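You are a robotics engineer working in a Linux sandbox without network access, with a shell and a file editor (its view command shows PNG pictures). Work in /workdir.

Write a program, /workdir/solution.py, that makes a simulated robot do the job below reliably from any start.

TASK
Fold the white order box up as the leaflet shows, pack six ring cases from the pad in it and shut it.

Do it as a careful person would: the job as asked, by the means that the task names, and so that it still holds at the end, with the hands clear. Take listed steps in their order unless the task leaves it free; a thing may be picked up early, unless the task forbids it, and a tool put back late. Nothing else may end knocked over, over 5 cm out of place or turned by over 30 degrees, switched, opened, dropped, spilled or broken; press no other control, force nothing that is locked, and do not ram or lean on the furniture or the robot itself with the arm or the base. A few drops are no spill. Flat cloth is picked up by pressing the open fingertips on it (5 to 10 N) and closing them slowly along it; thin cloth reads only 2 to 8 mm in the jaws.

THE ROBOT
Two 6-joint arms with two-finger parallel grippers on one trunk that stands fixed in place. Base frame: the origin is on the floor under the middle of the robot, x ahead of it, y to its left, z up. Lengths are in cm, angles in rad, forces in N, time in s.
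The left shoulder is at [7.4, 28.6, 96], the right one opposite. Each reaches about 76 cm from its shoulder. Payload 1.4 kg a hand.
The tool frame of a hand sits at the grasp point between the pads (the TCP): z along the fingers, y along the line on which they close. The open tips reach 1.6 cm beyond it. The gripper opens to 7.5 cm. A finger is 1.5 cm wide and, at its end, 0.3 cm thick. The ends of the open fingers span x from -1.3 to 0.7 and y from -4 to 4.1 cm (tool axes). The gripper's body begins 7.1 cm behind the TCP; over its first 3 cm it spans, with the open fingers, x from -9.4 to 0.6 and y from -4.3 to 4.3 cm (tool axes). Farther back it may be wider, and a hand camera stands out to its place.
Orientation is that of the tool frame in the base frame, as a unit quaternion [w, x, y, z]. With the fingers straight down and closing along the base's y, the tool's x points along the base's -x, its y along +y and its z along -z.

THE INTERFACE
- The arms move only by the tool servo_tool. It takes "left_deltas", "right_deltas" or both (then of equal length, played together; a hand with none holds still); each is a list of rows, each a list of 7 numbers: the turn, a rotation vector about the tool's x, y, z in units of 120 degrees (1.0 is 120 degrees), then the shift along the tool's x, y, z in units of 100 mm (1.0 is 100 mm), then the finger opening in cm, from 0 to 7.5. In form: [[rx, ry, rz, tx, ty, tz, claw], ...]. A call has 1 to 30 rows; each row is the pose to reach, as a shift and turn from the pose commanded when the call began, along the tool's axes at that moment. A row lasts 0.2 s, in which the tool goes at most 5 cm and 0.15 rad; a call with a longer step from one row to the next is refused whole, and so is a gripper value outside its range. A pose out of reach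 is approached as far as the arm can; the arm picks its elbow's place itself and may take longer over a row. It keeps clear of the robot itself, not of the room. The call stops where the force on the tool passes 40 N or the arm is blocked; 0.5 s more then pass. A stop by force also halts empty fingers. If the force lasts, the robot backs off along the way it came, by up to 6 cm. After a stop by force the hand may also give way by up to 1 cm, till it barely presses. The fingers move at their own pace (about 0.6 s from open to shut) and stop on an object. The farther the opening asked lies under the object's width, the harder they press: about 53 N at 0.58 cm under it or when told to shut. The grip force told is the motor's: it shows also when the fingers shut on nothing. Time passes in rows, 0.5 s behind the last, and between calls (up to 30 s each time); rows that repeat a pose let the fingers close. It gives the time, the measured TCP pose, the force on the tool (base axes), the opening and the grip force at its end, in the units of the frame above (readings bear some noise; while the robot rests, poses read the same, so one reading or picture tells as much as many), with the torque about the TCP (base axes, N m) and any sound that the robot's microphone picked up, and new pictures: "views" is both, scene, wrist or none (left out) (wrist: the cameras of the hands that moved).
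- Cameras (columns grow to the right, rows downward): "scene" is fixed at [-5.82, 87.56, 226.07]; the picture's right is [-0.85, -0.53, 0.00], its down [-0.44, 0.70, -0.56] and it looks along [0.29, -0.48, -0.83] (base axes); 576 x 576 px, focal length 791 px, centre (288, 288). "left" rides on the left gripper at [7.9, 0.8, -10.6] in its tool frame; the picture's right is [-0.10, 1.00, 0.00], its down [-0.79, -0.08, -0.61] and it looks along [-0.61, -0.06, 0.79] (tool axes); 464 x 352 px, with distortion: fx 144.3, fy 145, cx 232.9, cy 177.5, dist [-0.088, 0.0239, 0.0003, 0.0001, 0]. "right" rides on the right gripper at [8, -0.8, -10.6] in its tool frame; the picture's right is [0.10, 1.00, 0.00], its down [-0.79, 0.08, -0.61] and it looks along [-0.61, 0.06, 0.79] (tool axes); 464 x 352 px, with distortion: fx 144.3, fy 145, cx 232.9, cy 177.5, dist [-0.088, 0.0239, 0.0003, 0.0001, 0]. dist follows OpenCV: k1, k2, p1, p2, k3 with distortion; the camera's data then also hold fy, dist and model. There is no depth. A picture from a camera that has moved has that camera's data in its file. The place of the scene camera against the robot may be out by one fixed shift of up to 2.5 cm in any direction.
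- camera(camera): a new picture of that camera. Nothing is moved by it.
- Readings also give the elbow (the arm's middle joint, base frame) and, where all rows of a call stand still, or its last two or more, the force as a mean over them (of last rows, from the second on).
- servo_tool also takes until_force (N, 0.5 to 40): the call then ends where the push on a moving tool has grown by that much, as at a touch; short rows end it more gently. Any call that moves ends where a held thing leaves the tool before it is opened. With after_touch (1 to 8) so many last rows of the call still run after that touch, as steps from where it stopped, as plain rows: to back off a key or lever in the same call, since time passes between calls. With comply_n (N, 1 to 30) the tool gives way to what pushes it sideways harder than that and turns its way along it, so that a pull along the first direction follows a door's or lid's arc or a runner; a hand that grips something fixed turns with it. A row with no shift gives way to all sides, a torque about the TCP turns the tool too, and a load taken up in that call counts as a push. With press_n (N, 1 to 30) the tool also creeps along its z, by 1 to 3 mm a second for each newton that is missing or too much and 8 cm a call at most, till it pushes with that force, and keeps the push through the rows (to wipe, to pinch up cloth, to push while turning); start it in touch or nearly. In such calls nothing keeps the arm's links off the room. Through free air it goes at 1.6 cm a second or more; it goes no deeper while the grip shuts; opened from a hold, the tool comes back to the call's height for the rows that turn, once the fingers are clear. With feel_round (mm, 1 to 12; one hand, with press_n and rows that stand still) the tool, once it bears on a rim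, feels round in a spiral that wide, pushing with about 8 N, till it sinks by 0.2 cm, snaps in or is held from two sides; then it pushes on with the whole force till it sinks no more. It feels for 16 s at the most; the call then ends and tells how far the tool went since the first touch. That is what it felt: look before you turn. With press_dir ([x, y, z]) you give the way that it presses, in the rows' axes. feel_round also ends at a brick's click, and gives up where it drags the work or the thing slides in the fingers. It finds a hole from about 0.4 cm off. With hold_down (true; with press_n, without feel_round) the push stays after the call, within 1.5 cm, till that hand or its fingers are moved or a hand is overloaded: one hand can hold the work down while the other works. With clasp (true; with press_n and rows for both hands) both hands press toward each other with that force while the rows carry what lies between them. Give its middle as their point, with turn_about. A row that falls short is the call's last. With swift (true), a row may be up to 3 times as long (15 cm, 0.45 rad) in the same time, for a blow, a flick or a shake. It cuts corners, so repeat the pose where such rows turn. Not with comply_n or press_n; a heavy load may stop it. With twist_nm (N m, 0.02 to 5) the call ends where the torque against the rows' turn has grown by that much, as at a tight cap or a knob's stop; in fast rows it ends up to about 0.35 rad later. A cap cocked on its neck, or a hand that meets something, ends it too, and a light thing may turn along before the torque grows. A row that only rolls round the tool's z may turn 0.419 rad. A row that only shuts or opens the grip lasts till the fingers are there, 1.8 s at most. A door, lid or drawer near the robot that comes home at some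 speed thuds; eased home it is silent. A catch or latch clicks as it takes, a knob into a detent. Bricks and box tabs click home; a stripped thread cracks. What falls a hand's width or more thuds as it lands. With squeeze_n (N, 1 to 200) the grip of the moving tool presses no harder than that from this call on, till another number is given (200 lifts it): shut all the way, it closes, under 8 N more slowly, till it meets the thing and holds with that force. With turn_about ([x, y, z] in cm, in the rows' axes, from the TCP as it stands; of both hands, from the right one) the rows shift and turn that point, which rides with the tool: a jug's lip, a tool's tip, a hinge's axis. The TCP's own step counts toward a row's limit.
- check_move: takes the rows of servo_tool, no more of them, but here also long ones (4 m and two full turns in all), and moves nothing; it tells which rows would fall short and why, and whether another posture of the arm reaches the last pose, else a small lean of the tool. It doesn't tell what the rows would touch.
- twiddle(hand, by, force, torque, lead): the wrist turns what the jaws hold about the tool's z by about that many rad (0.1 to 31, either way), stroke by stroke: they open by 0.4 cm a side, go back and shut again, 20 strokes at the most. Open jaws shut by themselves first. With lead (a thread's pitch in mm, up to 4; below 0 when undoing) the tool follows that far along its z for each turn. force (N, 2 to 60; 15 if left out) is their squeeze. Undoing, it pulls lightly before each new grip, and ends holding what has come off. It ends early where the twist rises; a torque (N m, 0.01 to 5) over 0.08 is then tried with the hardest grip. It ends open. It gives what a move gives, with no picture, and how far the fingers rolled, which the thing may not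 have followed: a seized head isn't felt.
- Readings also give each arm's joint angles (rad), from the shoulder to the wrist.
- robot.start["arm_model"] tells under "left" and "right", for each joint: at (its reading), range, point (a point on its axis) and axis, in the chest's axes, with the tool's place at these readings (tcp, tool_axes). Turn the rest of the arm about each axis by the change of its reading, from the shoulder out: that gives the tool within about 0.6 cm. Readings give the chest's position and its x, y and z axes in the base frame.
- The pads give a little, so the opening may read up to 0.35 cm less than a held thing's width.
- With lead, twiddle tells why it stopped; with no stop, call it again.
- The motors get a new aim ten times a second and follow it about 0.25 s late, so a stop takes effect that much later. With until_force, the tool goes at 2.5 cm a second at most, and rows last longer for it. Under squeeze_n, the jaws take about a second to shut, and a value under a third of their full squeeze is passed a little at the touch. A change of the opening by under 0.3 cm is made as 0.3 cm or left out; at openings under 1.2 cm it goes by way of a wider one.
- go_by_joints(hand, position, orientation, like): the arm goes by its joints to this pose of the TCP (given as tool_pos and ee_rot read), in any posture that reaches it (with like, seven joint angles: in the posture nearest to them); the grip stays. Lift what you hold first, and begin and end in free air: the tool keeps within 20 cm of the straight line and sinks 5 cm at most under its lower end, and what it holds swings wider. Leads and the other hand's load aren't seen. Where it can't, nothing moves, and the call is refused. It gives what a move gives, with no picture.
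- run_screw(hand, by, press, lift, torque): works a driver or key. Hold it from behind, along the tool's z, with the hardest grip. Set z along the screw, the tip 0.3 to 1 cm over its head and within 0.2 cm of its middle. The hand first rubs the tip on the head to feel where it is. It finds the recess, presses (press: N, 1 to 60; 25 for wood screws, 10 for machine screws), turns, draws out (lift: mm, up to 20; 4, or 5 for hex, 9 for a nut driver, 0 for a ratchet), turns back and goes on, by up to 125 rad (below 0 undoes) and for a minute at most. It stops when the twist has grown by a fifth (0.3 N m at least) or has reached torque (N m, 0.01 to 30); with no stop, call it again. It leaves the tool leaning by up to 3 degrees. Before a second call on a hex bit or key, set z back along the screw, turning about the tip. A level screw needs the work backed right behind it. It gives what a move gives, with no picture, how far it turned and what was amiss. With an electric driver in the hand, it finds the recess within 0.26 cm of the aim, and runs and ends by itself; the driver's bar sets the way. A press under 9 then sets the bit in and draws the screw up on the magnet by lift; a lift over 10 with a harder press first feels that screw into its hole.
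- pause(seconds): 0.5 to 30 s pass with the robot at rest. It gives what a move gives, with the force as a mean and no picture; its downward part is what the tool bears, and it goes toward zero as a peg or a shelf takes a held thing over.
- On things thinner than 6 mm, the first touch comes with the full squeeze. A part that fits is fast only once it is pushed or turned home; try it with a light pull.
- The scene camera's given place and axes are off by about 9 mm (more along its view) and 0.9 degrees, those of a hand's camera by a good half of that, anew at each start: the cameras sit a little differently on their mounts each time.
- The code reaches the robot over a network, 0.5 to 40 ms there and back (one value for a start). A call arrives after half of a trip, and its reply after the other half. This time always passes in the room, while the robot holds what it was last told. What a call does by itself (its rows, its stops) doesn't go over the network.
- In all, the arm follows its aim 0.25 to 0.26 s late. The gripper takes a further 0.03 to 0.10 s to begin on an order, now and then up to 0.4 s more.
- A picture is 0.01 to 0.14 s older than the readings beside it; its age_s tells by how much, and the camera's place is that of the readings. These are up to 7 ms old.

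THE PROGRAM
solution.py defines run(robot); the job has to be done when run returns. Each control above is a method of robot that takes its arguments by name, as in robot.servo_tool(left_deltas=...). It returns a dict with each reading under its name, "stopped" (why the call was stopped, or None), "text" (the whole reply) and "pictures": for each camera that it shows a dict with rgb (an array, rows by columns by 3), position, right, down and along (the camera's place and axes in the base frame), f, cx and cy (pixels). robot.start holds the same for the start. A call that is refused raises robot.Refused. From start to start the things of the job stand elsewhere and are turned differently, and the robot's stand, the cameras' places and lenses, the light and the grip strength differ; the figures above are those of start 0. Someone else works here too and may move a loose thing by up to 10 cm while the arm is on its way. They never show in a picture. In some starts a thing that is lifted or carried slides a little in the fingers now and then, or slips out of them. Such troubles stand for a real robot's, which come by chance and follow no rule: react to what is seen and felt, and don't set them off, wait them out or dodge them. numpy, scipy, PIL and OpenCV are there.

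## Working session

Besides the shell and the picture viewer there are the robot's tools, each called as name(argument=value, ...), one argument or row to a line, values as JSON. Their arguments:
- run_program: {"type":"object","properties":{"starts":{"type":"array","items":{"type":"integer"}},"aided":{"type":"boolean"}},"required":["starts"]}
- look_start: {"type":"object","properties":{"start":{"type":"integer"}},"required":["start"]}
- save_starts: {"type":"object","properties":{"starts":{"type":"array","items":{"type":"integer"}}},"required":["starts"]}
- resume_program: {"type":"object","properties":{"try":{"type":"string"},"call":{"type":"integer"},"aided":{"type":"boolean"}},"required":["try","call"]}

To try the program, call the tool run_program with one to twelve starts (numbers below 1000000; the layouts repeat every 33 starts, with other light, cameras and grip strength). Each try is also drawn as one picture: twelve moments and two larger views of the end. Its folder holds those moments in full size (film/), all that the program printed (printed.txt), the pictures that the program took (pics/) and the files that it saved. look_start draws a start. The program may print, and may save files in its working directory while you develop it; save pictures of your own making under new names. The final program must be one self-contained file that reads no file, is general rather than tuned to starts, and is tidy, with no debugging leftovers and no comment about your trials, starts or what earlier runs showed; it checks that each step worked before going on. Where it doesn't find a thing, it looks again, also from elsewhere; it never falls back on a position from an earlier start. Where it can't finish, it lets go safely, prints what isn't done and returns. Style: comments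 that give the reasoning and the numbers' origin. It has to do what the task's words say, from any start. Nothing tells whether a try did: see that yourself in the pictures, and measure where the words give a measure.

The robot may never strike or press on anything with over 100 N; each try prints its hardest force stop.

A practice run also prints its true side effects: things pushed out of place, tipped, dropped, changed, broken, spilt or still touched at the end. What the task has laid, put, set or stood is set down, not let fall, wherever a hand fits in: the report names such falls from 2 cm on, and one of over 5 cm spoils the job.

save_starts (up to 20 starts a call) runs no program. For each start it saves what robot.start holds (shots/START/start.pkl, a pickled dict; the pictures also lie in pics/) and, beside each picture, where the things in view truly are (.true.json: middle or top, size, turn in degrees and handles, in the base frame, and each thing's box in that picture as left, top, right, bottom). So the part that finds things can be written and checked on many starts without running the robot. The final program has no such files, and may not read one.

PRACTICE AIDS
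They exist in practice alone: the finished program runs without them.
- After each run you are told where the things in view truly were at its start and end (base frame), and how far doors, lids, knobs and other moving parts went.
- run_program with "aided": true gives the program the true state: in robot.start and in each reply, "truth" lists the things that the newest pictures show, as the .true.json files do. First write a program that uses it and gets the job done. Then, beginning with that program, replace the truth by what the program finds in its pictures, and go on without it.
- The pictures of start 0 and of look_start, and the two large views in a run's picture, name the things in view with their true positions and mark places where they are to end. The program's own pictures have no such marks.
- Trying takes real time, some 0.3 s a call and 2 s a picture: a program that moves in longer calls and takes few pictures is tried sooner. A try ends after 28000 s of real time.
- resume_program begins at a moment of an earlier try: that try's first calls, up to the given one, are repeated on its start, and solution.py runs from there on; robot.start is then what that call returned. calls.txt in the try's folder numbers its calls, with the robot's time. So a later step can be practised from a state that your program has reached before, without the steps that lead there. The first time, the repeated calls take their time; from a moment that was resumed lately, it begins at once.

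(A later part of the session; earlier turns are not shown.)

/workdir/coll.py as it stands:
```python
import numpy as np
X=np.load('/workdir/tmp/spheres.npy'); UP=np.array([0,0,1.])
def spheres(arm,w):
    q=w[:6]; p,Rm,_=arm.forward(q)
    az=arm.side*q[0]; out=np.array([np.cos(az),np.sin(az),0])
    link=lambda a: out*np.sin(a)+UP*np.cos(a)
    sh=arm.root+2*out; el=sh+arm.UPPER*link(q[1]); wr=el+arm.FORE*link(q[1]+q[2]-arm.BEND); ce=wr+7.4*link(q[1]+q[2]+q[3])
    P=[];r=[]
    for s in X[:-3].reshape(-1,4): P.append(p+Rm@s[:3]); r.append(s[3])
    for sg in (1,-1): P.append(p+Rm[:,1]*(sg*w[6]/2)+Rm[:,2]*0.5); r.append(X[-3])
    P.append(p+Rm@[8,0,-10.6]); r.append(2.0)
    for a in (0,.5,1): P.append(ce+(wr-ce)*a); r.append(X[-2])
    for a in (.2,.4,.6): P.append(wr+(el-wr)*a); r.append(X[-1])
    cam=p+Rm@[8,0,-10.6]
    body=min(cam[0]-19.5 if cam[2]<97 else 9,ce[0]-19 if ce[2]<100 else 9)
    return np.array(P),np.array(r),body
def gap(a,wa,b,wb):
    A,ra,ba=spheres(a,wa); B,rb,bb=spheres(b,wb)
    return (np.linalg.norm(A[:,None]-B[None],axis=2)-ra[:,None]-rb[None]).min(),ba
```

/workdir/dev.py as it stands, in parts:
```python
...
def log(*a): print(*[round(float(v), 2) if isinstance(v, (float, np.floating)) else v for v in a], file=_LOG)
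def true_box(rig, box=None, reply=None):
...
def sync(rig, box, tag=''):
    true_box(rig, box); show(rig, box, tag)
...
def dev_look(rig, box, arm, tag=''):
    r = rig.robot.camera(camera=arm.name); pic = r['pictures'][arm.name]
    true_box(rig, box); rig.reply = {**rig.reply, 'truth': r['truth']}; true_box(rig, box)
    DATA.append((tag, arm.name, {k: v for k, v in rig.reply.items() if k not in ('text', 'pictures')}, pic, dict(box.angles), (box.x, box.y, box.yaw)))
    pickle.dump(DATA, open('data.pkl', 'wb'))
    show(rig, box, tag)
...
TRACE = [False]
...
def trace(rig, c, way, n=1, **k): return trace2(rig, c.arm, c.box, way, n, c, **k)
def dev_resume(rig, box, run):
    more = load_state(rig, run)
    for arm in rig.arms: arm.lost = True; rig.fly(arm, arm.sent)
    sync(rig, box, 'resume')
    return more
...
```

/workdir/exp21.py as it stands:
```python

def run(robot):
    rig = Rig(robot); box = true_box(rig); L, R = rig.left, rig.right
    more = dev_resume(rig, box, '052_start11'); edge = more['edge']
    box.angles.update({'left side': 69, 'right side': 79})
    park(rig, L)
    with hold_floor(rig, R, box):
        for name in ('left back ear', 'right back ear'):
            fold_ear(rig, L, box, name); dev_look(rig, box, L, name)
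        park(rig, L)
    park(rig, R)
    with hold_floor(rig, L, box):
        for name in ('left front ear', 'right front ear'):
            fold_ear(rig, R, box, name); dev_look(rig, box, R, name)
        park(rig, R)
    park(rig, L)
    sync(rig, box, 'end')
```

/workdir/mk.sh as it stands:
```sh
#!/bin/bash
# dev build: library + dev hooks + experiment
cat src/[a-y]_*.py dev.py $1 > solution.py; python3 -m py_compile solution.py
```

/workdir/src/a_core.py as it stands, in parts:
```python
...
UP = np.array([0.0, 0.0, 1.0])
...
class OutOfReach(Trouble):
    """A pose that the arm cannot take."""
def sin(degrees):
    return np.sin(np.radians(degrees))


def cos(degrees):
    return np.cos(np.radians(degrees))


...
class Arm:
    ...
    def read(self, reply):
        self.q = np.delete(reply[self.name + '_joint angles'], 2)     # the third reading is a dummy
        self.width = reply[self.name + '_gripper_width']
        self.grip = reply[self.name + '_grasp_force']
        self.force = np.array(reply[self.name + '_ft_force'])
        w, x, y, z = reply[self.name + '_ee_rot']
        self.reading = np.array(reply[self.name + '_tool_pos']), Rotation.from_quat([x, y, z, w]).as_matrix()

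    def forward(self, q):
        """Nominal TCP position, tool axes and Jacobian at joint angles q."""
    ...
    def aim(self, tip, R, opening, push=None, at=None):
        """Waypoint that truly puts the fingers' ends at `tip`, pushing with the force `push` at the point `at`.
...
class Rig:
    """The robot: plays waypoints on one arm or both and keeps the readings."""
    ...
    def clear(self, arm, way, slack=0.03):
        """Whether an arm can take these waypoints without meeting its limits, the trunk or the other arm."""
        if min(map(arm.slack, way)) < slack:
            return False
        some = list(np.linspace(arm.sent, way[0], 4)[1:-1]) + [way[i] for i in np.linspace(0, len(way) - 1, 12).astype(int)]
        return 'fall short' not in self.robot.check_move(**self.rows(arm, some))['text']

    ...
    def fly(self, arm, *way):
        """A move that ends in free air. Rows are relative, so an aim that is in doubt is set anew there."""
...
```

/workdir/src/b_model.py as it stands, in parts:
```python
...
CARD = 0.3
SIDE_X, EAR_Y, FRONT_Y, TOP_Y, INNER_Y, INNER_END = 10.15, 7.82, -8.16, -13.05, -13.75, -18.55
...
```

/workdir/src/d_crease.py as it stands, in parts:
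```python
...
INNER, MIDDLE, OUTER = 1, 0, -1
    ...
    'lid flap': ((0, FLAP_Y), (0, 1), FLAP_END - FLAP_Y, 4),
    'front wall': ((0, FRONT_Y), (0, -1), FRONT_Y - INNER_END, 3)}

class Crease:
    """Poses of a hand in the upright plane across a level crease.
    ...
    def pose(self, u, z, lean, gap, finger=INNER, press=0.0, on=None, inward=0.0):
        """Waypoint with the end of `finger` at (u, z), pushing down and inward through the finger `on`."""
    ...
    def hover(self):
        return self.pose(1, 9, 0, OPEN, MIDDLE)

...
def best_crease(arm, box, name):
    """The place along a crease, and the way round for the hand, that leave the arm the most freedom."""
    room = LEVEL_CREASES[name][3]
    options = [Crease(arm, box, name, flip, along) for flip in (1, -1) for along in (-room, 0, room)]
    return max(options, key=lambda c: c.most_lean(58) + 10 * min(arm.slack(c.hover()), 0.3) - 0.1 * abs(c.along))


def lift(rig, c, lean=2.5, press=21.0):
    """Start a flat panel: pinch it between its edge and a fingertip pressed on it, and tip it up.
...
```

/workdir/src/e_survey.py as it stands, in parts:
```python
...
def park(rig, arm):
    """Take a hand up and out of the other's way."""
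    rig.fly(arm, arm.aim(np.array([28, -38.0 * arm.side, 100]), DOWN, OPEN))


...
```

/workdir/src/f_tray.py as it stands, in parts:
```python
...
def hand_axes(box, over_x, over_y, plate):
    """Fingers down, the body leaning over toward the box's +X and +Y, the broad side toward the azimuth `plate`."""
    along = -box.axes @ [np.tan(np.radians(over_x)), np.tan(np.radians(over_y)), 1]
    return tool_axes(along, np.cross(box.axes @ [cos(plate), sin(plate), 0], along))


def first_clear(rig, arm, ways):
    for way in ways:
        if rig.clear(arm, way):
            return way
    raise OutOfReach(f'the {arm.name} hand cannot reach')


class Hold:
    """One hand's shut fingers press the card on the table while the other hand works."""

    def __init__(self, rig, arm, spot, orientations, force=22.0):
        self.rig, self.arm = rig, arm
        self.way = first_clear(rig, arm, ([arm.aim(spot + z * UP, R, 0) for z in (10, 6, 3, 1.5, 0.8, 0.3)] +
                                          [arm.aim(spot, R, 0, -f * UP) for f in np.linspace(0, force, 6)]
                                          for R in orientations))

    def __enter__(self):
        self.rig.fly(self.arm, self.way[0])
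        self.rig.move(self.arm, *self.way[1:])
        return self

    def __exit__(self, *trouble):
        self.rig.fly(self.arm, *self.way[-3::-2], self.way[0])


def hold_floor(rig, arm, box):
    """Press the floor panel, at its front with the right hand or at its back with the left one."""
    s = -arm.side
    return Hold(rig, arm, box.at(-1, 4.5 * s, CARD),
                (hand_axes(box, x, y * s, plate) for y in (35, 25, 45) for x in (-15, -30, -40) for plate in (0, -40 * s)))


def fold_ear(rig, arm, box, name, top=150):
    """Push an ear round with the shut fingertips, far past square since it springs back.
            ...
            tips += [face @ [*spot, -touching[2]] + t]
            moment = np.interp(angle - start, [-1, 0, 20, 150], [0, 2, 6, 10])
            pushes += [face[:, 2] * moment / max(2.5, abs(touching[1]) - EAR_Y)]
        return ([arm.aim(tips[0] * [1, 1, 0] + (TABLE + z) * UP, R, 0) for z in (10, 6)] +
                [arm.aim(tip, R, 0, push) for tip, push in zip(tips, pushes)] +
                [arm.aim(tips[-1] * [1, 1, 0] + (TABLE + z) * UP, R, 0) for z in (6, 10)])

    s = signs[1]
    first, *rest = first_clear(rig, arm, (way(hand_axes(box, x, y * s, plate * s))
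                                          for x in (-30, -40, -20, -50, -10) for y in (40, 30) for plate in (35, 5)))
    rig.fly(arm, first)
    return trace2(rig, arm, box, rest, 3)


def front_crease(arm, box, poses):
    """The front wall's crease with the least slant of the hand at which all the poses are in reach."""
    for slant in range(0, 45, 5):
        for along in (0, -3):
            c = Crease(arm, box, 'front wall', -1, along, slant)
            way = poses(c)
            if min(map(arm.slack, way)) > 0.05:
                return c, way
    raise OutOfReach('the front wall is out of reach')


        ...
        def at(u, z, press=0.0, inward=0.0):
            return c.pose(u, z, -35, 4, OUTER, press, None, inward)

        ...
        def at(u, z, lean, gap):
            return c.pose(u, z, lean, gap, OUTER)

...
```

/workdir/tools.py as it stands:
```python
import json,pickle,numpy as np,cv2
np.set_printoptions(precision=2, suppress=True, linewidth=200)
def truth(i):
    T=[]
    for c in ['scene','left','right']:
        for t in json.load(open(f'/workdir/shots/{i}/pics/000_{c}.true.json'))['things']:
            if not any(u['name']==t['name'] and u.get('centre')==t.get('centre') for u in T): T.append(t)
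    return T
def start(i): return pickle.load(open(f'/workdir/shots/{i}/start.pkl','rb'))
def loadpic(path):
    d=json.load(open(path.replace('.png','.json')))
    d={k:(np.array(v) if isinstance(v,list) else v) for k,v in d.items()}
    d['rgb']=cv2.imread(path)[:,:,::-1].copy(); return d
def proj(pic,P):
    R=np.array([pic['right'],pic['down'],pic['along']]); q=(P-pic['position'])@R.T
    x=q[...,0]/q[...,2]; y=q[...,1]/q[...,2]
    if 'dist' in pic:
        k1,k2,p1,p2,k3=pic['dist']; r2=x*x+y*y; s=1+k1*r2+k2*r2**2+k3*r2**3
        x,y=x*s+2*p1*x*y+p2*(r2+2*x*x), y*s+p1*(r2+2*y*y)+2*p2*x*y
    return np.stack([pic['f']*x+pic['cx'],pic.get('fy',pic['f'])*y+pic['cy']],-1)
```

```bash
cd /workdir && python3 - <<'E'
s=open('src/f_tray.py').read()
a=s.index('class Hold:'); b=s.index('    def __enter__')
s=s[:a]+'''class Hold:
    """One hand's shut fingers press the card on the table while the other hand works."""

    def __init__(self, rig, arm, spot, orientations):
        def way(R):
            # The robot calls an arm blocked when it is some 11 cm short of its aim, so a soft posture presses less.
            give = np.linalg.norm(arm.forward(arm.aim(spot, R, 0, -UP))[0] - arm.forward(arm.aim(spot, R, 0))[0])
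            return ([arm.aim(spot + z * UP, R, 0) for z in (10, 6, 3, 1.5, 0.8, 0.3)] +
                    [arm.aim(spot, R, 0, -f * UP) for f in np.linspace(0, min(22, 9.3 / give), 6)])

        self.rig, self.arm, self.way = rig, arm, first_clear(rig, arm, map(way, orientations))

'''+s[b:]
s=s.replace("for y in (35, 25, 45) for x in (-15, -30, -40) for plate in (0, -40 * s)))","for y in (20, 30, 40) for x in (-5, -15, -25, -35) for plate in (0, -40 * s)))")
s=s.replace("box.at(-1, 4.5 * s, CARD)","box.at(-1, 5 * s, CARD)")
s=s.replace('''    first, *rest = first_clear(rig, arm, (way(hand_axes(box, x, y * s, plate * s))
                                          for x in (-30, -40, -20, -50, -10) for y in (40, 30) for plate in (35, 5)))
''','''    options = (product((-30, -40, -20, -50), (40, 30), (35, 60)) if signs[0] > 0 else
               product((0, 10, -10), (40, 30, 20), (60, 90, 45)))
    first, *rest = first_clear(rig, arm, (way(hand_axes(box, x, y * s, plate * s)) for x, y, plate in options))
''')
open('src/f_tray.py','w').write(s)
E
./mk.sh exp21.py; for p in 39.5,14 41.5,14 41.5,22 41.5,30; do echo $p; V=1 POSE=$p,0,70 python3 mock.py 11 2>&1 | tail -12; done
```

```text
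39.5,14
11 calls 25 t 73.1
41.5,14
11 calls 25 t 73.5
41.5,22
11 calls 25 t 74.9
41.5,30
short right 18.1 -1.1
short right 18.1 -1.1
short right 18.2 -1.5
11 calls 25 t 76.3
```

resume_program(
  try="runs/052_start11",
  call=52,
  aided=true,
)

```text
start 11: the program ran to its end; ended at 198 s after 37 calls; force stops 0; side effects: none; picture: runs/057_start11/film.png
truly, at the start (base frame, cm): white order box middle [46.7, 11.7, 75.1], turned 11.0 degrees; ring case middle [47.0, -24.7, 76.9], turned -17.0 degrees; white order box inside top [46.6, 11.8, 75.3], turned 11.0 degrees; ring case middle [44.4, -32.8, 76.9], turned -22.0 degrees; ring case middle [49.6, -16.6, 76.9], turned -14.0 degrees; ring case middle [42.0, -14.2, 76.9], turned -21.0 degrees; ring case middle [36.8, -30.4, 76.9], turned -15.0 degrees; ring case middle [39.4, -22.3, 76.9], turned -13.0 degrees; white order box left front ear middle [36.4, -1.3, 75.1], turned to -0.0 degrees (shut 90.0, open 0.0); white order box left side middle [34.3, 9.2, 75.1], turned to 0.0 degrees (shut 90.0, open 0.0); white order box left back ear middle [32.2, 19.6, 75.1], turned to 0.0 degrees (shut 90.0, open 0.0); white order box front wall middle [48.7, 1.3, 75.1], turned to -0.0 degrees (shut 90.0, open 0.0); white order box wall top middle [49.3, -1.5, 75.1], turned to 0.0 degrees (shut 90.0, open 0.0); white order box inner wall middle [49.8, -4.2, 75.1], turned to 0.0 degrees (shut 90.0, open 0.0); pad middle [43.2, -23.5, 75.3], turned -18.0 degrees; white order box back wall middle [44.6, 22.1, 75.1], turned to -0.0 degrees (shut 90.0, open 0.0)
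truly, at the end (base frame, cm): white order box middle [39.5, 14.1, 75.1], turned 0.0 degrees; ring case middle [47.0, -24.7, 76.9], turned -17.0 degrees; white order box inside top [39.5, 14.3, 75.3], turned 0.0 degrees; ring case middle [44.4, -32.8, 76.9], turned -22.0 degrees; ring case middle [49.6, -16.6, 76.9], turned -14.0 degrees; ring case middle [42.0, -14.2, 76.9], turned -21.0 degrees; ring case middle [36.8, -30.4, 76.9], turned -15.0 degrees; ring case middle [39.4, -22.3, 76.9], turned -13.0 degrees; white order box left lid wing middle [27.9, 35.1, 75.1], turned to -0.3 degrees (shut 90.0, open 0.0); white order box left back ear middle [30.3, 22.0, 78.7], turned to 88.2 degrees (shut 90.0, open 0.0); white order box lid middle [39.5, 34.8, 75.2], turned to -0.1 degrees (shut 90.0, open 0.0); white order box lid flap middle [39.5, 44.5, 75.2], turned to 0.1 degrees (shut 90.0, open 0.0); pink mould half middle [42.5, -45.0, 75.8], turned -84.0 degrees; white order box back wall middle [39.5, 24.7, 75.2], turned to 0.1 degrees (shut 90.0, open 0.0); pad middle [43.2, -23.5, 75.3], turned -18.0 degrees; white order box left side middle [28.0, 14.1, 77.2], turned to 56.0 degrees (shut 90.0, open 0.0)
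truly, parts that move: white order box left front ear turns from 90 (shut) to 0 (open) degrees: -0 at the start, -0 to 164.5 on the way, 91.3 at the end; white order box left side turns from 90 (shut) to 0 (open) degrees: 0 at the start, 0 to 67.3 on the way, 56 at the end; white order box left back ear turns from 90 (shut) to 0 (open) degrees: 0 at the start, 0 to 160 on the way, 88.2 at the end; white order box front wall turns from 90 (shut) to 0 (open) degrees: -0 at the start, -0 to 0.1 on the way, 0.1 at the end; white order box wall top turns from 90 (shut) to 0 (open) degrees: 0 at the start, 0 to 0 on the way, -0 at the end; white order box inner wall turns from 90 (shut) to 0 (open) degrees: 0 at the start, 0 to 0 on the way, -0 at the end; white order box back wall turns from 90 (shut) to 0 (open) degrees: -0 at the start, -0 to 0.1 on the way, 0.1 at the end; white order box right side turns from 90 (shut) to 0 (open) degrees: 79.4 at the start, 63.2 to 79.4 on the way, 63.6 at the end
```

```bash
cd /workdir && sed 's/?.*//' runs/057_start11/log.txt; tail -2 runs/057_start11/calls.txt
```

```text
state from /workdir/runs/052_start11/state.pkl
   resync left [0. 0. 0. 0. 0. 0.] [0. 0. 0. 0. 0. 0.] 122.8
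   resync right [0. 0. 0. 0. 0. 0.] [-0.  0.  0.  0.  0.  0.] 124.2
resume t 124.2 box 39.5 14.1 0.0 rs=79 
left back ear t 145.3 box 39.5 14.1 0.0 ls=58 lbe=88 rs=79 
right back ear t 156.6 box 39.5 14.1 0.0 ls=58 lbe=88 rs=79 rbe=82 
left front ear t 180.8 box 39.5 14.1 0.0 ls=56 lfe=91 lbe=88 rs=66 rbe=82 
right front ear t 192.0 box 39.5 14.1 0.0 ls=56 lfe=91 lbe=88 rs=64 rfe=87 rbe=82 
end t 198.4 box 39.5 14.1 0.0 ls=56 lfe=91 lbe=88 rs=64 rfe=87 rbe=82 
88 196.7 s servo_tool
89 198.4 s servo_tool
```

```bash
cd /workdir
python3 - <<'E'
s=open('src/f_tray.py').read()
a=s.index('def front_crease(')
s=s[:a]+'''def front_way(rig, arm, box, poses):
    """Waypoints at the front wall, with the least slant of the hand that brings them all in reach."""
    for slant, along in product(range(0, 45, 5), (0, -3)):
        c = Crease(arm, box, 'front wall', -1, along, slant)
        way = poses(c)
        if rig.clear(arm, way):
            log('front', slant, along)
            rig.fly(arm, way[0])
            return c, way[1:]
    raise OutOfReach('the front wall is out of reach')


def raise_front(rig, arm, box):
    """Lift the free edge of the front strip on the outer pad and carry it up to the ears."""
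    def poses(c):
        L = c.width

        def at(u, z, press=0.0, inward=0.0):
            return c.pose(u, z, -30, 4, OUTER, press, None, inward)

        way = [at(L + 1.5, z) for z in (10, 5, 2.5, 1.2, 0.6)] + [at(L + 1.5, 0.2, press) for press in (2, 5)]
        way += [at(L + 0.7, 0.2, 5, 1.5), at(L, 0.2, 5, 3), at(L, 0.2, 4, 5), at(L, 0.2, 2, 6)]
        for a in (2, 5, 9, 14, 20):
            way += [at((L - a / 30) * cos(a), 0.2 + (L - a / 30) * sin(a), -1.5, 6 - a / 5)]
        way += [at(r * cos(a), r * sin(a), -2 * cos(a), 0.5 + 2 * sin(a))
                for a, r in zip(np.linspace(28, 105, 12), np.linspace(L - 1.3, 8.3, 12))]
        return way + [way[-1]] * 8 + [at(u, 8) for u in (0, 2, 4, 6)] + [at(8, 12)]

    c, way = front_way(rig, arm, box, poses)
    return trace(rig, c, way, 3)


def roll_front(rig, arm, box):
    """Turn the inner wall over and down with the inner fingertip, then pinch it home against the outer one."""
    def poses(c):
        way = [c.pose(u, z, -40, 5, inward=push) for u, z, push in
               ((8, 11, 0), (8, 7.5, 0), (6, 7.6, 0), (4, 8, 1), (2, 8.5, 2), (0.5, 8.9, 3))]
        for over in range(0, 151, 15):
            u, z = -0.6 - 3.6 * sin(over), 5.3 + 3.6 * cos(over)
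            lean = np.interp(over, [45, 90, 135, 150], [-40, -25, -10, -5])
            gap = (0.3 - u) / cos(lean) if over > 70 else 5.5
            force = np.interp(over, [0, 60, 100, 150], [3.5, 5, 5, 2])
            way += [c.pose(u, z, lean, gap, press=force * sin(over), inward=force * max(0, cos(over)))]
        way += [c.pose(0.2, 1.8, 0, gap, OUTER) for gap in (2, 1.4, *[0.6] * 5)]
        return way + [c.pose(-0.35, z, 0, gap, MIDDLE) for z, gap in ((2, 2), (2, 3), (5, 3), (9, 3))]

    c, way = front_way(rig, arm, box, poses)
    return trace(rig, c, way, 2)
'''
open('src/f_tray.py','w').write(s)
E
cat > exp23.py <<'E'

def run(robot):
    rig = Rig(robot); box = true_box(rig); L, R = rig.left, rig.right
    more = dev_resume(rig, box, '052_start11'); edge = more['edge']
    with hold_floor(rig, L, box):
        dev_look(rig, box, L, 'hold')
        TRACE[0] = True
        raise_front(rig, R, box); dev_look(rig, box, R, 'raised'); dev_look(rig, box, L, 'raised')
        roll_front(rig, R, box); dev_look(rig, box, R, 'rolled'); dev_look(rig, box, L, 'rolled')
        park(rig, R)
    park(rig, L)
    sync(rig, box, 'end')
E
./mk.sh exp23.py; for p in 39.5,14 41.5,22 41.5,30; do echo $p; V=1 POSE=$p,0,70 python3 mock.py 11 2>&1 | tail -4; grep ^front tmp/mock/log.txt; done
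```

```text
39.5,14
11 calls 37 t 42.9
front 0 0
front 0 -3
41.5,22
11 calls 37 t 44.3
front 0 -3
front 25 -3
41.5,30
             ~~~~~~~~~^^^^^^^^^^^^^^^^^^^^^^
  File "/workdir/solution.py", line 760, in front_way
    raise OutOfReach('the front wall is out of reach')
sol.OutOfReach: the front wall is out of reach
front 20 -3
```

resume_program(
  try="runs/057_start11",
  call=89,
  aided=true,
)

```text
start 11: the program ran to its end; ended at 247 s after 47 calls; force stops 0; side effects: none; picture: runs/058_start11/film.png
truly, at the start (base frame, cm): white order box middle [46.7, 11.7, 75.1], turned 11.0 degrees; ring case middle [47.0, -24.7, 76.9], turned -17.0 degrees; white order box inside top [46.6, 11.8, 75.3], turned 11.0 degrees; ring case middle [44.4, -32.8, 76.9], turned -22.0 degrees; ring case middle [49.6, -16.6, 76.9], turned -14.0 degrees; ring case middle [42.0, -14.2, 76.9], turned -21.0 degrees; ring case middle [36.8, -30.4, 76.9], turned -15.0 degrees; ring case middle [39.4, -22.3, 76.9], turned -13.0 degrees; white order box left front ear middle [36.4, -1.3, 75.1], turned to -0.0 degrees (shut 90.0, open 0.0); white order box left side middle [34.3, 9.2, 75.1], turned to 0.0 degrees (shut 90.0, open 0.0); white order box left back ear middle [32.2, 19.6, 75.1], turned to 0.0 degrees (shut 90.0, open 0.0); white order box front wall middle [48.7, 1.3, 75.1], turned to -0.0 degrees (shut 90.0, open 0.0); white order box wall top middle [49.3, -1.5, 75.1], turned to 0.0 degrees (shut 90.0, open 0.0); white order box inner wall middle [49.8, -4.2, 75.1], turned to 0.0 degrees (shut 90.0, open 0.0); pad middle [43.2, -23.5, 75.3], turned -18.0 degrees; white order box back wall middle [44.6, 22.1, 75.1], turned to -0.0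 degrees (shut 90.0, open 0.0)
truly, at the end (base frame, cm): white order box middle [39.5, 14.1, 75.1], turned 0.0 degrees; ring case middle [47.0, -24.7, 76.9], turned -17.0 degrees; white order box inside top [39.5, 14.3, 75.3], turned 0.0 degrees; ring case middle [44.4, -32.8, 76.9], turned -22.0 degrees; ring case middle [49.6, -16.6, 76.9], turned -14.0 degrees; ring case middle [42.0, -14.2, 76.9], turned -21.0 degrees; ring case middle [36.8, -30.4, 76.9], turned -15.0 degrees; ring case middle [39.4, -22.3, 76.9], turned -13.0 degrees; white order box left lid wing middle [27.9, 35.1, 75.1], turned to -0.3 degrees (shut 90.0, open 0.0); white order box left back ear middle [30.2, 22.0, 78.7], turned to 88.2 degrees (shut 90.0, open 0.0); white order box lid middle [39.5, 34.8, 75.2], turned to -0.1 degrees (shut 90.0, open 0.0); white order box lid flap middle [39.5, 44.5, 75.2], turned to 0.1 degrees (shut 90.0, open 0.0); pink mould half middle [42.5, -45.0, 75.8], turned -84.0 degrees; white order box back wall middle [39.5, 24.7, 75.2], turned to 0.1 degrees (shut 90.0, open 0.0); pad middle [43.2, -23.5, 75.3], turned -18.0 degrees; white order box left side middle [28.0, 14.1, 77.2], turned to 56.0 degrees (shut 90.0, open 0.0)
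truly, parts that move: white order box left front ear turns from 90 (shut) to 0 (open) degrees: -0 at the start, -0 to 164.5 on the way, 91.2 at the end; white order box left side turns from 90 (shut) to 0 (open) degrees: 0 at the start, 0 to 67.3 on the way, 56 at the end; white order box left back ear turns from 90 (shut) to 0 (open) degrees: 0 at the start, 0 to 160 on the way, 88.2 at the end; white order box front wall turns from 90 (shut) to 0 (open) degrees: -0 at the start, -0 to 0.1 on the way, -0 at the end; white order box wall top turns from 90 (shut) to 0 (open) degrees: 0 at the start, 0 to 0 on the way, -0 at the end; white order box inner wall turns from 90 (shut) to 0 (open) degrees: 0 at the start, 0 to 0 on the way, 0 at the end; white order box back wall turns from 90 (shut) to 0 (open) degrees: -0 at the start, -0 to 0.1 on the way, 0.1 at the end; white order box right side turns from 90 (shut) to 0 (open) degrees: 79.4 at the start, 63.2 to 79.4 on the way, 63.6 at the end
```

```bash
cd /workdir && sed 's/?.*//' runs/058_start11/log.txt; tail -2 runs/058_start11/calls.txt
```

```text
state from /workdir/runs/052_start11/state.pkl
   resync left [-0.  0. -0.  0.  0.  0.] [ 0.  0. -0. -0.  0.  0.] 199.9
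   resync right [0. 0. 0. 0. 0. 0.] [ 0.  0.  0. -0.  0.  0.] 201.4
resume t 201.4 box 39.5 14.1 0.0 ls=56 lbe=88 
hold t 205.8 box 39.5 14.1 0.0 ls=56 lfe=91 lbe=88 rs=64 rbe=82 
front 0 0
     [  8.4   3.5 -29.9] w 3.96 g 0.1 F [-0.  0.  1.]  mv [0. 0.] 0.0 
     [  8.8   1.8 -28.8] w 3.96 g 0.0 F [-2. -2.  5.]  mv [0. 0.] 0.0 
     [  5.6   2.7 -31.8] w 3.96 g 0.1 F [-3. -1.  1.]  mv [0. 0.] 0.0 
     [  4.1   4.8 -35.8] w 3.96 g 0.2 F [-1. -0. -1.] rfe=87 mv [0. 0.] 0.0 
     [  4.6   6.3 -33.3] w 3.96 g 0.0 F [ 0. -0. -0.] rfe=87 mv [0. 0.] 0.0 
     [  2.2   8.6 -32.9] w 3.96 g 0.0 F [-0. -1. -1.] rfe=87 mv [0. 0.] 0.0 
     [ -0.7  11.1 -33.4] w 3.96 g 0.0 F [ 0. -1. -1.] rfe=87 mv [0. 0.] 0.0 
     [ -3.8  11.6 -33.4] w 3.96 g 0.1 F [-2. -1. -0.] rfe=87 mv [0. 0.] 0.0 
     [ -6.7  10.9 -32.5] w 3.96 g 0.0 F [-2. -2.  0.] rfe=87 mv [0. 0.] 0.0 
     [ -6.7  10.9 -32.6] w 3.96 g 0.1 F [-0. -1. -0.] rfe=87 mv [0. 0.] 0.0 
     [ -6.7  10.9 -32.6] w 3.96 g 0.1 F [-2. -1.  0.] rfe=87 mv [0. 0.] 0.0 
     [ -3.5   9.9 -30. ] w 3.96 g 0.0 F [3. 2. 0.] rfe=87 mv [0. 0.] 0.0 
     [  2.8   9.8 -29.6] w 3.96 g 0.1 F [ 2.  1. -0.]  mv [0. 0.] 0.0 
     [  4.5  13.6 -29.8] w 3.96 g 0.0 F [ 0.  0. -2.]  mv [0. 0.] 0.0 
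raised t 223.9 box 39.5 14.1 0.0 ls=56 lfe=91 lbe=88 rs=64 rbe=82 
raised t 223.9 box 39.5 14.1 0.0 ls=56 lfe=91 lbe=88 rs=64 rbe=82 
front 0 -3
     [  6.2   7.9 -40.1] w 4.97 g 0.1 F [-3. -0.  1.]  mv [0. 0.] 0.0 
     [  1.5   9.4 -41.6] w 4.97 g 0.0 F [-3. -2.  1.]  mv [0. 0.] 0.0 
     [ -1.6  10.2 -42.5] w 5.47 g 0.1 F [-2. -1. -0.]  mv [0. 0.] 0.0 
     [ -2.9   8.4 -40.7] w 5.47 g 0.0 F [-2. -2.  2.]  mv [0. 0.] 0.0 
     [ -3.2   5.6 -32.8] w 5.47 g 0.1 F [-0. -1.  0.]  mv [0. 0.] 0.0 
     [ -2.3   2.9 -20.4] w 5.0 g 0.0 F [-1. -1.  1.]  mv [0. 0.] 0.0 
     [ -2.7   2.  -12.6] w 4.21 g 0.0 F [-4. -4.  0.]  mv [0. 0.] 0.0 
     [-2.2  1.9 -4.8] w 2.74 g 0.0 F [-3. -3. -0.]  mv [0. 0.] 0.0 
     [-1.3  1.9 -0.6] w 1.4 g 0.0 F [-1. -1.  1.]  mv [0. 0.] 0.0 
     [-0.6  1.6 -0. ] w 0.61 g 0.0 F [ 1.  1. -0.]  mv [0. 0.] 0.0 
     [-0.6  1.6 -0. ] w 0.61 g 0.2 F [ 2.  2. -0.]  mv [0. 0.] 0.0 
     [-1.2  1.7 -0. ] w 2.02 g 0.2 F [-5. -4. -0.]  mv [0. 0.] 0.0 
     [-1.6  4.5  0.2] w 3.02 g 0.1 F [-4. -4. -0.]  mv [0. 0.] 0.0 
     [-1.8  8.3  0.4] w 3.02 g 0.1 F [-3. -2. -1.]  mv [0. 0.] 0.0 
rolled t 239.7 box 39.5 14.1 0.0 ls=56 lfe=91 lbe=88 rs=64 rbe=82 
rolled t 239.7 box 39.5 14.1 0.0 ls=56 lfe=91 lbe=88 rs=64 rbe=82 
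end t 246.6 box 39.5 14.1 0.0 ls=56 lfe=91 lbe=88 rs=64 rbe=82 
135 244.8 s servo_tool
136 246.6 s servo_tool
```

```bash
cd /workdir && python3 - <<'E'
s=open('src/f_tray.py').read()
a=s.index('        def at(u, z, press=0.0, inward=0.0):'); b=s.index('    c, way = front_way(rig, arm, box, poses)\n    return trace(rig, c, way, 3)')
s=s[:a]+'''        def at(u, z, press=0.0, inward=0.0, lean=-7):
            return c.pose(u, z, lean, 4, OUTER, press, None, inward)

        way = [at(L + 1.2, z) for z in (10, 5, 2.5, 1.2, 0.6)] + [at(L + 1.2, 0, press) for press in (2, 5, 7)]
        way += [at(L + 0.6, 0, 7, 3), at(L, 0, 7, 4), at(L, 0, 6, 6), at(L, 0, 3, 6), at(L, 0, 1, 5)]
        way += [at(L * cos(a), L * sin(a), -1.5, 5) for a in (3, 9, 16, 23)]
        way += [at(r * cos(a), r * sin(a), -2 * cos(a), 1 + 2 * sin(a), max(-30, -a / 2.5))
                for a, r in zip(np.linspace(28, 105, 12), np.linspace(L - 0.8, 8.3, 12))]
        return way + [way[-1]] * 8 + [at(u, z, lean=-30) for u, z in ((0, 8), (2, 8), (4, 8), (6, 8), (8, 12))]

'''+s[b:]
s=s.replace("return trace(rig, c, way, 3)","return trace(rig, c, way[:8], 8) and trace(rig, c, way[8:11], 3) and trace(rig, c, way[11:17], 6) and trace(rig, c, way[17:], 3)")
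open('src/f_tray.py','w').write(s)
E
./mk.sh exp23.py
```

```text
(no output)
```

resume_program(
  try="runs/057_start11",
  call=89,
  aided=true,
)

```text
start 11: the program ran to its end; ended at 245 s after 44 calls; force stops 0; side effects: none; picture: runs/059_start11/film.png
truly, at the start (base frame, cm): white order box middle [46.7, 11.7, 75.1], turned 11.0 degrees; ring case middle [47.0, -24.7, 76.9], turned -17.0 degrees; white order box inside top [46.6, 11.8, 75.3], turned 11.0 degrees; ring case middle [44.4, -32.8, 76.9], turned -22.0 degrees; ring case middle [49.6, -16.6, 76.9], turned -14.0 degrees; ring case middle [42.0, -14.2, 76.9], turned -21.0 degrees; ring case middle [36.8, -30.4, 76.9], turned -15.0 degrees; ring case middle [39.4, -22.3, 76.9], turned -13.0 degrees; white order box left front ear middle [36.4, -1.3, 75.1], turned to -0.0 degrees (shut 90.0, open 0.0); white order box left side middle [34.3, 9.2, 75.1], turned to 0.0 degrees (shut 90.0, open 0.0); white order box left back ear middle [32.2, 19.6, 75.1], turned to 0.0 degrees (shut 90.0, open 0.0); white order box front wall middle [48.7, 1.3, 75.1], turned to -0.0 degrees (shut 90.0, open 0.0); white order box wall top middle [49.3, -1.5, 75.1], turned to 0.0 degrees (shut 90.0, open 0.0); white order box inner wall middle [49.8, -4.2, 75.1], turned to 0.0 degrees (shut 90.0, open 0.0); pad middle [43.2, -23.5, 75.3], turned -18.0 degrees; white order box back wall middle [44.6, 22.1, 75.1], turned to -0.0 degrees (shut 90.0, open 0.0)
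truly, at the end (base frame, cm): white order box middle [39.5, 14.1, 75.2], turned 0.0 degrees; ring case middle [47.0, -24.7, 76.9], turned -17.0 degrees; white order box inside top [39.5, 14.3, 75.3], turned 0.0 degrees; ring case middle [44.4, -32.8, 76.9], turned -22.0 degrees; ring case middle [49.6, -16.6, 76.9], turned -14.0 degrees; ring case middle [42.0, -14.2, 76.9], turned -21.0 degrees; ring case middle [36.8, -30.4, 76.9], turned -15.0 degrees; ring case middle [39.4, -22.3, 76.9], turned -13.0 degrees; white order box left lid wing middle [27.9, 35.1, 75.1], turned to -0.3 degrees (shut 90.0, open 0.0); white order box left back ear middle [30.3, 22.0, 78.7], turned to 88.2 degrees (shut 90.0, open 0.0); white order box lid middle [39.5, 34.8, 75.2], turned to -0.1 degrees (shut 90.0, open 0.0); white order box lid flap middle [39.5, 44.5, 75.2], turned to 0.1 degrees (shut 90.0, open 0.0); pink mould half middle [42.5, -45.0, 75.8], turned -84.0 degrees; white order box back wall middle [39.5, 24.7, 75.2], turned to 0.1 degrees (shut 90.0, open 0.0); pad middle [43.2, -23.5, 75.3], turned -18.0 degrees; white order box left side middle [28.0, 14.1, 77.2], turned to 56.0 degrees (shut 90.0, open 0.0)
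truly, parts that move: white order box left front ear turns from 90 (shut) to 0 (open) degrees: -0 at the start, -0 to 91.3 on the way, 91.2 at the end; white order box left side turns from 90 (shut) to 0 (open) degrees: 0 at the start, 0 to 56 on the way, 56 at the end; white order box left back ear turns from 90 (shut) to 0 (open) degrees: 0 at the start, 0 to 88.2 on the way, 88.2 at the end; white order box front wall turns from 90 (shut) to 0 (open) degrees: -0 at the start, -0 to 0.1 on the way, -0 at the end; white order box wall top turns from 90 (shut) to 0 (open) degrees: 0 at the start, 0 to 0 on the way, -0 at the end; white order box inner wall turns from 90 (shut) to 0 (open) degrees: 0 at the start, 0 to 0 on the way, 0 at the end; white order box back wall turns from 90 (shut) to 0 (open) degrees: -0 at the start, -0 to 0.1 on the way, 0.1 at the end; white order box left lid wing turns from 90 (shut) to 0 (open) degrees: -0.3 at the start, -0.3 to -0.3 on the way, -0.3 at the end
```

```bash
cd /workdir && sed 's/?.*//' runs/059_start11/log.txt; tail -2 runs/059_start11/calls.txt
```

```text
state from /workdir/runs/052_start11/state.pkl
   resync left [-0.  0. -0.  0.  0.  0.] [ 0.  0. -0. -0.  0.  0.] 199.9
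   resync right [0. 0. 0. 0. 0. 0.] [ 0.  0.  0. -0.  0.  0.] 201.4
resume t 201.4 box 39.5 14.1 0.0 ls=56 lbe=88 
hold t 205.9 box 39.5 14.1 0.0 ls=56 lfe=91 lbe=88 rs=64 rbe=82 
front 0 0
     [ 7.4  0.5 -6.6] w 4.0 g 1.8 F [ 0. -3.  6.] rfe=87 mv [0. 0.] 0.0 
     [ 6.   0.6 -7.9] w 4.03 g 2.9 F [-2. -6.  2.] rfe=87 mv [0. 0.] 0.0 
     [  3.8   5.8 -13.2] w 3.96 g 0.1 F [-2. -3.  0.] rfe=87 mv [0. 0.] 0.0 
     [  0.9   9.1 -22.7] w 3.96 g 0.0 F [ 3.  2. -1.] rfe=87 mv [0. 0.] 0.0 
     [ -2.   11.  -31.1] w 3.96 g 0.1 F [2. 1. 0.] rfe=87 mv [0. 0.] 0.0 
     [ -5.   11.8 -33.7] w 3.96 g 0.0 F [-2. -2.  0.] rfe=87 mv [0. 0.] 0.0 
     [ -7.   11.  -33.3] w 3.96 g 0.1 F [-4. -3.  0.] rfe=87 mv [0. 0.] 0.0 
     [ -7.   11.1 -33.4] w 3.96 g 0.0 F [-1. -1. -0.] rfe=87 mv [0. 0.] 0.0 
     [ -7.   11.1 -33.4] w 3.96 g 0.0 F [-1. -1. -1.] rfe=87 mv [0. 0.] 0.0 
     [ -1.4   9.9 -29.8] w 3.96 g 0.0 F [ 0. -0.  0.] rfe=87 mv [0. 0.] 0.0 
     [  4.8  13.8 -30. ] w 3.96 g 0.0 F [ 3.  1. -0.]  mv [0. 0.] 0.0 
raised t 222.9 box 39.5 14.1 0.0 ls=56 lfe=91 lbe=88 rs=64 rbe=82 
raised t 222.9 box 39.5 14.1 0.0 ls=56 lfe=91 lbe=88 rs=64 rbe=82 
front 0 -3
     [  6.2   7.9 -40.3] w 4.97 g 0.1 F [-1. -1.  0.]  mv [0. 0.] 0.0 
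     [  1.5   9.2 -41.5] w 4.97 g 0.0 F [ 0. -0. -0.]  mv [0. 0.] 0.0 
     [ -1.5  10.2 -42.8] w 5.47 g 0.1 F [-0. -0.  1.]  mv [0. 0.] 0.0 
     [ -2.9   8.3 -40.6] w 5.47 g 0.2 F [-2. -0.  1.]  mv [0. 0.] 0.0 
     [ -3.3   5.6 -33. ] w 5.47 g 0.0 F [-1. -1.  0.]  mv [0. 0.] 0.0 
     [ -2.3   2.9 -20.4] w 5.08 g 0.1 F [-3. -2.  1.]  mv [0. 0.] 0.0 
     [ -2.5   2.2 -12.5] w 4.21 g 0.1 F [-2. -2.  1.]  mv [0. 0.] 0.0 
     [-2.2  2.  -4.9] w 2.66 g 0.0 F [ 1.  2. -0.]  mv [0. 0.] 0.0 
     [-1.2  1.8 -0.3] w 1.37 g 0.0 F [-4. -6. -0.]  mv [0. 0.] 0.0 
     [-0.5  1.5 -0. ] w 0.5 g 0.0 F [ 0. -0. -0.]  mv [0. 0.] 0.0 
     [-0.5  1.5 -0. ] w 0.5 g 0.0 F [-1. -0.  0.]  mv [0. 0.] 0.0 
     [-1.5  2.  -0.1] w 2.02 g 0.1 F [-4. -3.  0.]  mv [0. 0.] 0.0 
     [-1.8  4.6  0.3] w 3.02 g 0.1 F [-1.  0. -2.]  mv [0. 0.] 0.0 
     [-1.7  8.7  0.1] w 3.02 g 0.1 F [-4. -4. -1.]  mv [0. 0.] 0.0 
rolled t 238.4 box 39.5 14.1 0.0 ls=56 lfe=91 lbe=88 rs=64 rbe=82 
rolled t 238.4 box 39.5 14.1 0.0 ls=56 lfe=91 lbe=88 rs=64 rbe=82 
end t 245.4 box 39.5 14.1 0.0 ls=56 lfe=91 lbe=88 rs=64 rbe=82 
132 243.7 s servo_tool
133 245.4 s servo_tool
```

```bash
cd /workdir
python3 - <<'E'
s=open('src/d_crease.py').read()
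s=s.replace("    'front wall': ((0, FRONT_Y)","    'inner wall': ((0, INNER_Y), (0, -1), INNER_Y - INNER_END, 2),\n    'front wall': ((0, FRONT_Y)")
open('src/d_crease.py','w').write(s)
s=open('src/f_tray.py').read()
a=s.index('        def at(u, z, press=0.0, inward=0.0, lean=-7):'); b=s.index('def roll_front')
s=s[:a]+'''        def at(u, z, press=0.0, inward=0.0):
            return c.pose(u, z, -35, 4, OUTER, press, None, inward)

        way = [at(L + 1.5, z) for z in (10, 5, 2.5, 1.2, 0.5, 0.3)] + [at(u, 0.3) for u in (L + 0.5, L - 0.5)]
        way += [at(r * cos(a), 0.3 + r * sin(a), -2 * cos(a), 1.5 + 1.5 * sin(a))
                for a, r in zip(np.linspace(0, 105, 16), np.linspace(L - 1.2, 8, 16))]
        return way + [way[-1]] * 8 + [at(u, z) for u, z in ((0, 8), (2, 8), (4, 8), (6, 8), (8, 12))]

    c, way = front_way(rig, arm, box, poses)
    return trace(rig, c, way, 3)


'''+s[b:]
open('src/f_tray.py','w').write(s)
E
cat > exp23.py <<'E'

def run(robot):
    rig = Rig(robot); box = true_box(rig); L, R = rig.left, rig.right
    more = dev_resume(rig, box, '052_start11'); edge = more['edge']
    box.angles.update({'left side': 69, 'right side': 79})
    for i in range(3):
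        c = best_crease(L, box, 'inner wall'); rig.fly(L, c.hover()); dev_look(rig, box, L, 'inner %d %d' % (c.flip, c.along))
        if c.angle > 12: break
        lift(rig, c)
    park(rig, L)
    with hold_floor(rig, R, box):
        for name in ('left back ear', 'right back ear'):
            fold_ear(rig, L, box, name); dev_look(rig, box, L, name)
        park(rig, L)
    park(rig, R)
    with hold_floor(rig, L, box):
        for name in ('left front ear', 'right front ear'):
            fold_ear(rig, R, box, name); dev_look(rig, box, R, name)
    with hold_floor(rig, L, box):
        TRACE[0] = True
        raise_front(rig, R, box); dev_look(rig, box, R, 'raised'); dev_look(rig, box, L, 'raised')
        roll_front(rig, R, box); dev_look(rig, box, R, 'rolled'); dev_look(rig, box, L, 'rolled')
        park(rig, R)
    park(rig, L)
    sync(rig, box, 'end')
E
./mk.sh exp23.py; V=1 POSE=39.5,14,0,70 python3 mock.py 11
```

```text
11 calls 68 t 134.8
```

resume_program(
  try="runs/052_start11",
  call=52,
  aided=true,
)

```text
start 11: the program ran to its end; ended at 247 s after 82 calls; force stops 0; side effects: none; picture: runs/060_start11/film.png
truly, at the start (base frame, cm): white order box middle [46.7, 11.7, 75.1], turned 11.0 degrees; ring case middle [47.0, -24.7, 76.9], turned -17.0 degrees; white order box inside top [46.6, 11.8, 75.3], turned 11.0 degrees; ring case middle [44.4, -32.8, 76.9], turned -22.0 degrees; ring case middle [49.6, -16.6, 76.9], turned -14.0 degrees; ring case middle [42.0, -14.2, 76.9], turned -21.0 degrees; ring case middle [36.8, -30.4, 76.9], turned -15.0 degrees; ring case middle [39.4, -22.3, 76.9], turned -13.0 degrees; white order box left front ear middle [36.4, -1.3, 75.1], turned to -0.0 degrees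 (shut 90.0, open 0.0); white order box left side middle [34.3, 9.2, 75.1], turned to 0.0 degrees (shut 90.0, open 0.0); white order box left back ear middle [32.2, 19.6, 75.1], turned to 0.0 degrees (shut 90.0, open 0.0); white order box front wall middle [48.7, 1.3, 75.1], turned to -0.0 degrees (shut 90.0, open 0.0); white order box wall top middle [49.3, -1.5, 75.1], turned to 0.0 degrees (shut 90.0, open 0.0); white order box inner wall middle [49.8, -4.2, 75.1], turned to 0.0 degrees (shut 90.0, open 0.0); pad middle [43.2, -23.5, 75.3], turned -18.0 degrees; white order box back wall middle [44.6, 22.1, 75.1], turned to -0.0 degrees (shut 90.0, open 0.0)
truly, at the end (base frame, cm): white order box middle [39.5, 14.4, 75.1], turned 0.0 degrees; ring case middle [47.0, -24.7, 76.9], turned -17.0 degrees; white order box inside top [39.5, 14.6, 75.3], turned 0.0 degrees; ring case middle [44.4, -32.8, 76.9], turned -22.0 degrees; ring case middle [49.6, -16.6, 76.9], turned -14.0 degrees; ring case middle [42.0, -14.2, 76.9], turned -21.0 degrees; ring case middle [36.8, -30.4, 76.9], turned -15.0 degrees; ring case middle [39.4, -22.3, 76.9], turned -13.0 degrees; white order box left lid wing middle [27.9, 35.5, 75.1], turned to -0.3 degrees (shut 90.0, open 0.0); white order box left back ear middle [30.3, 22.4, 78.7], turned to 87.6 degrees (shut 90.0, open 0.0); white order box lid middle [39.4, 35.2, 75.2], turned to -0.1 degrees (shut 90.0, open 0.0); white order box lid flap middle [39.4, 44.8, 75.2], turned to 0.1 degrees (shut 90.0, open 0.0); pink mould half middle [42.5, -45.0, 75.8], turned -84.0 degrees; white order box back wall middle [39.5, 25.1, 75.2], turned to 0.1 degrees (shut 90.0, open 0.0); pad middle [43.2, -23.5, 75.3], turned -18.0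 degrees; white order box left side middle [28.0, 14.4, 77.2], turned to 57.3 degrees (shut 90.0, open 0.0)
truly, parts that move: white order box left front ear turns from 90 (shut) to 0 (open) degrees: -0 at the start, -0 to 158.9 on the way, 88 at the end; white order box left side turns from 90 (shut) to 0 (open) degrees: 0 at the start, 0 to 67.3 on the way, 57.3 at the end; white order box left back ear turns from 90 (shut) to 0 (open) degrees: 0 at the start, 0 to 158.8 on the way, 87.6 at the end; white order box front wall turns from 90 (shut) to 0 (open) degrees: -0 at the start, -1.1 to 110.6 on the way, 62.9 at the end; white order box wall top turns from 90 (shut) to 0 (open) degrees: 0 at the start, -1.5 to 14.2 on the way, 2 at the end; white order box inner wall turns from 90 (shut) to 0 (open) degrees: 0 at the start, 0 to 61.9 on the way, 30.3 at the end; white order box back wall turns from 90 (shut) to 0 (open) degrees: -0 at the start, -0 to 0.2 on the way, 0.1 at the end; white order box right side turns from 90 (shut) to 0 (open) degrees: 79.4 at the start, 58.4 to 79.4 on the way, 63.6 at the end
```

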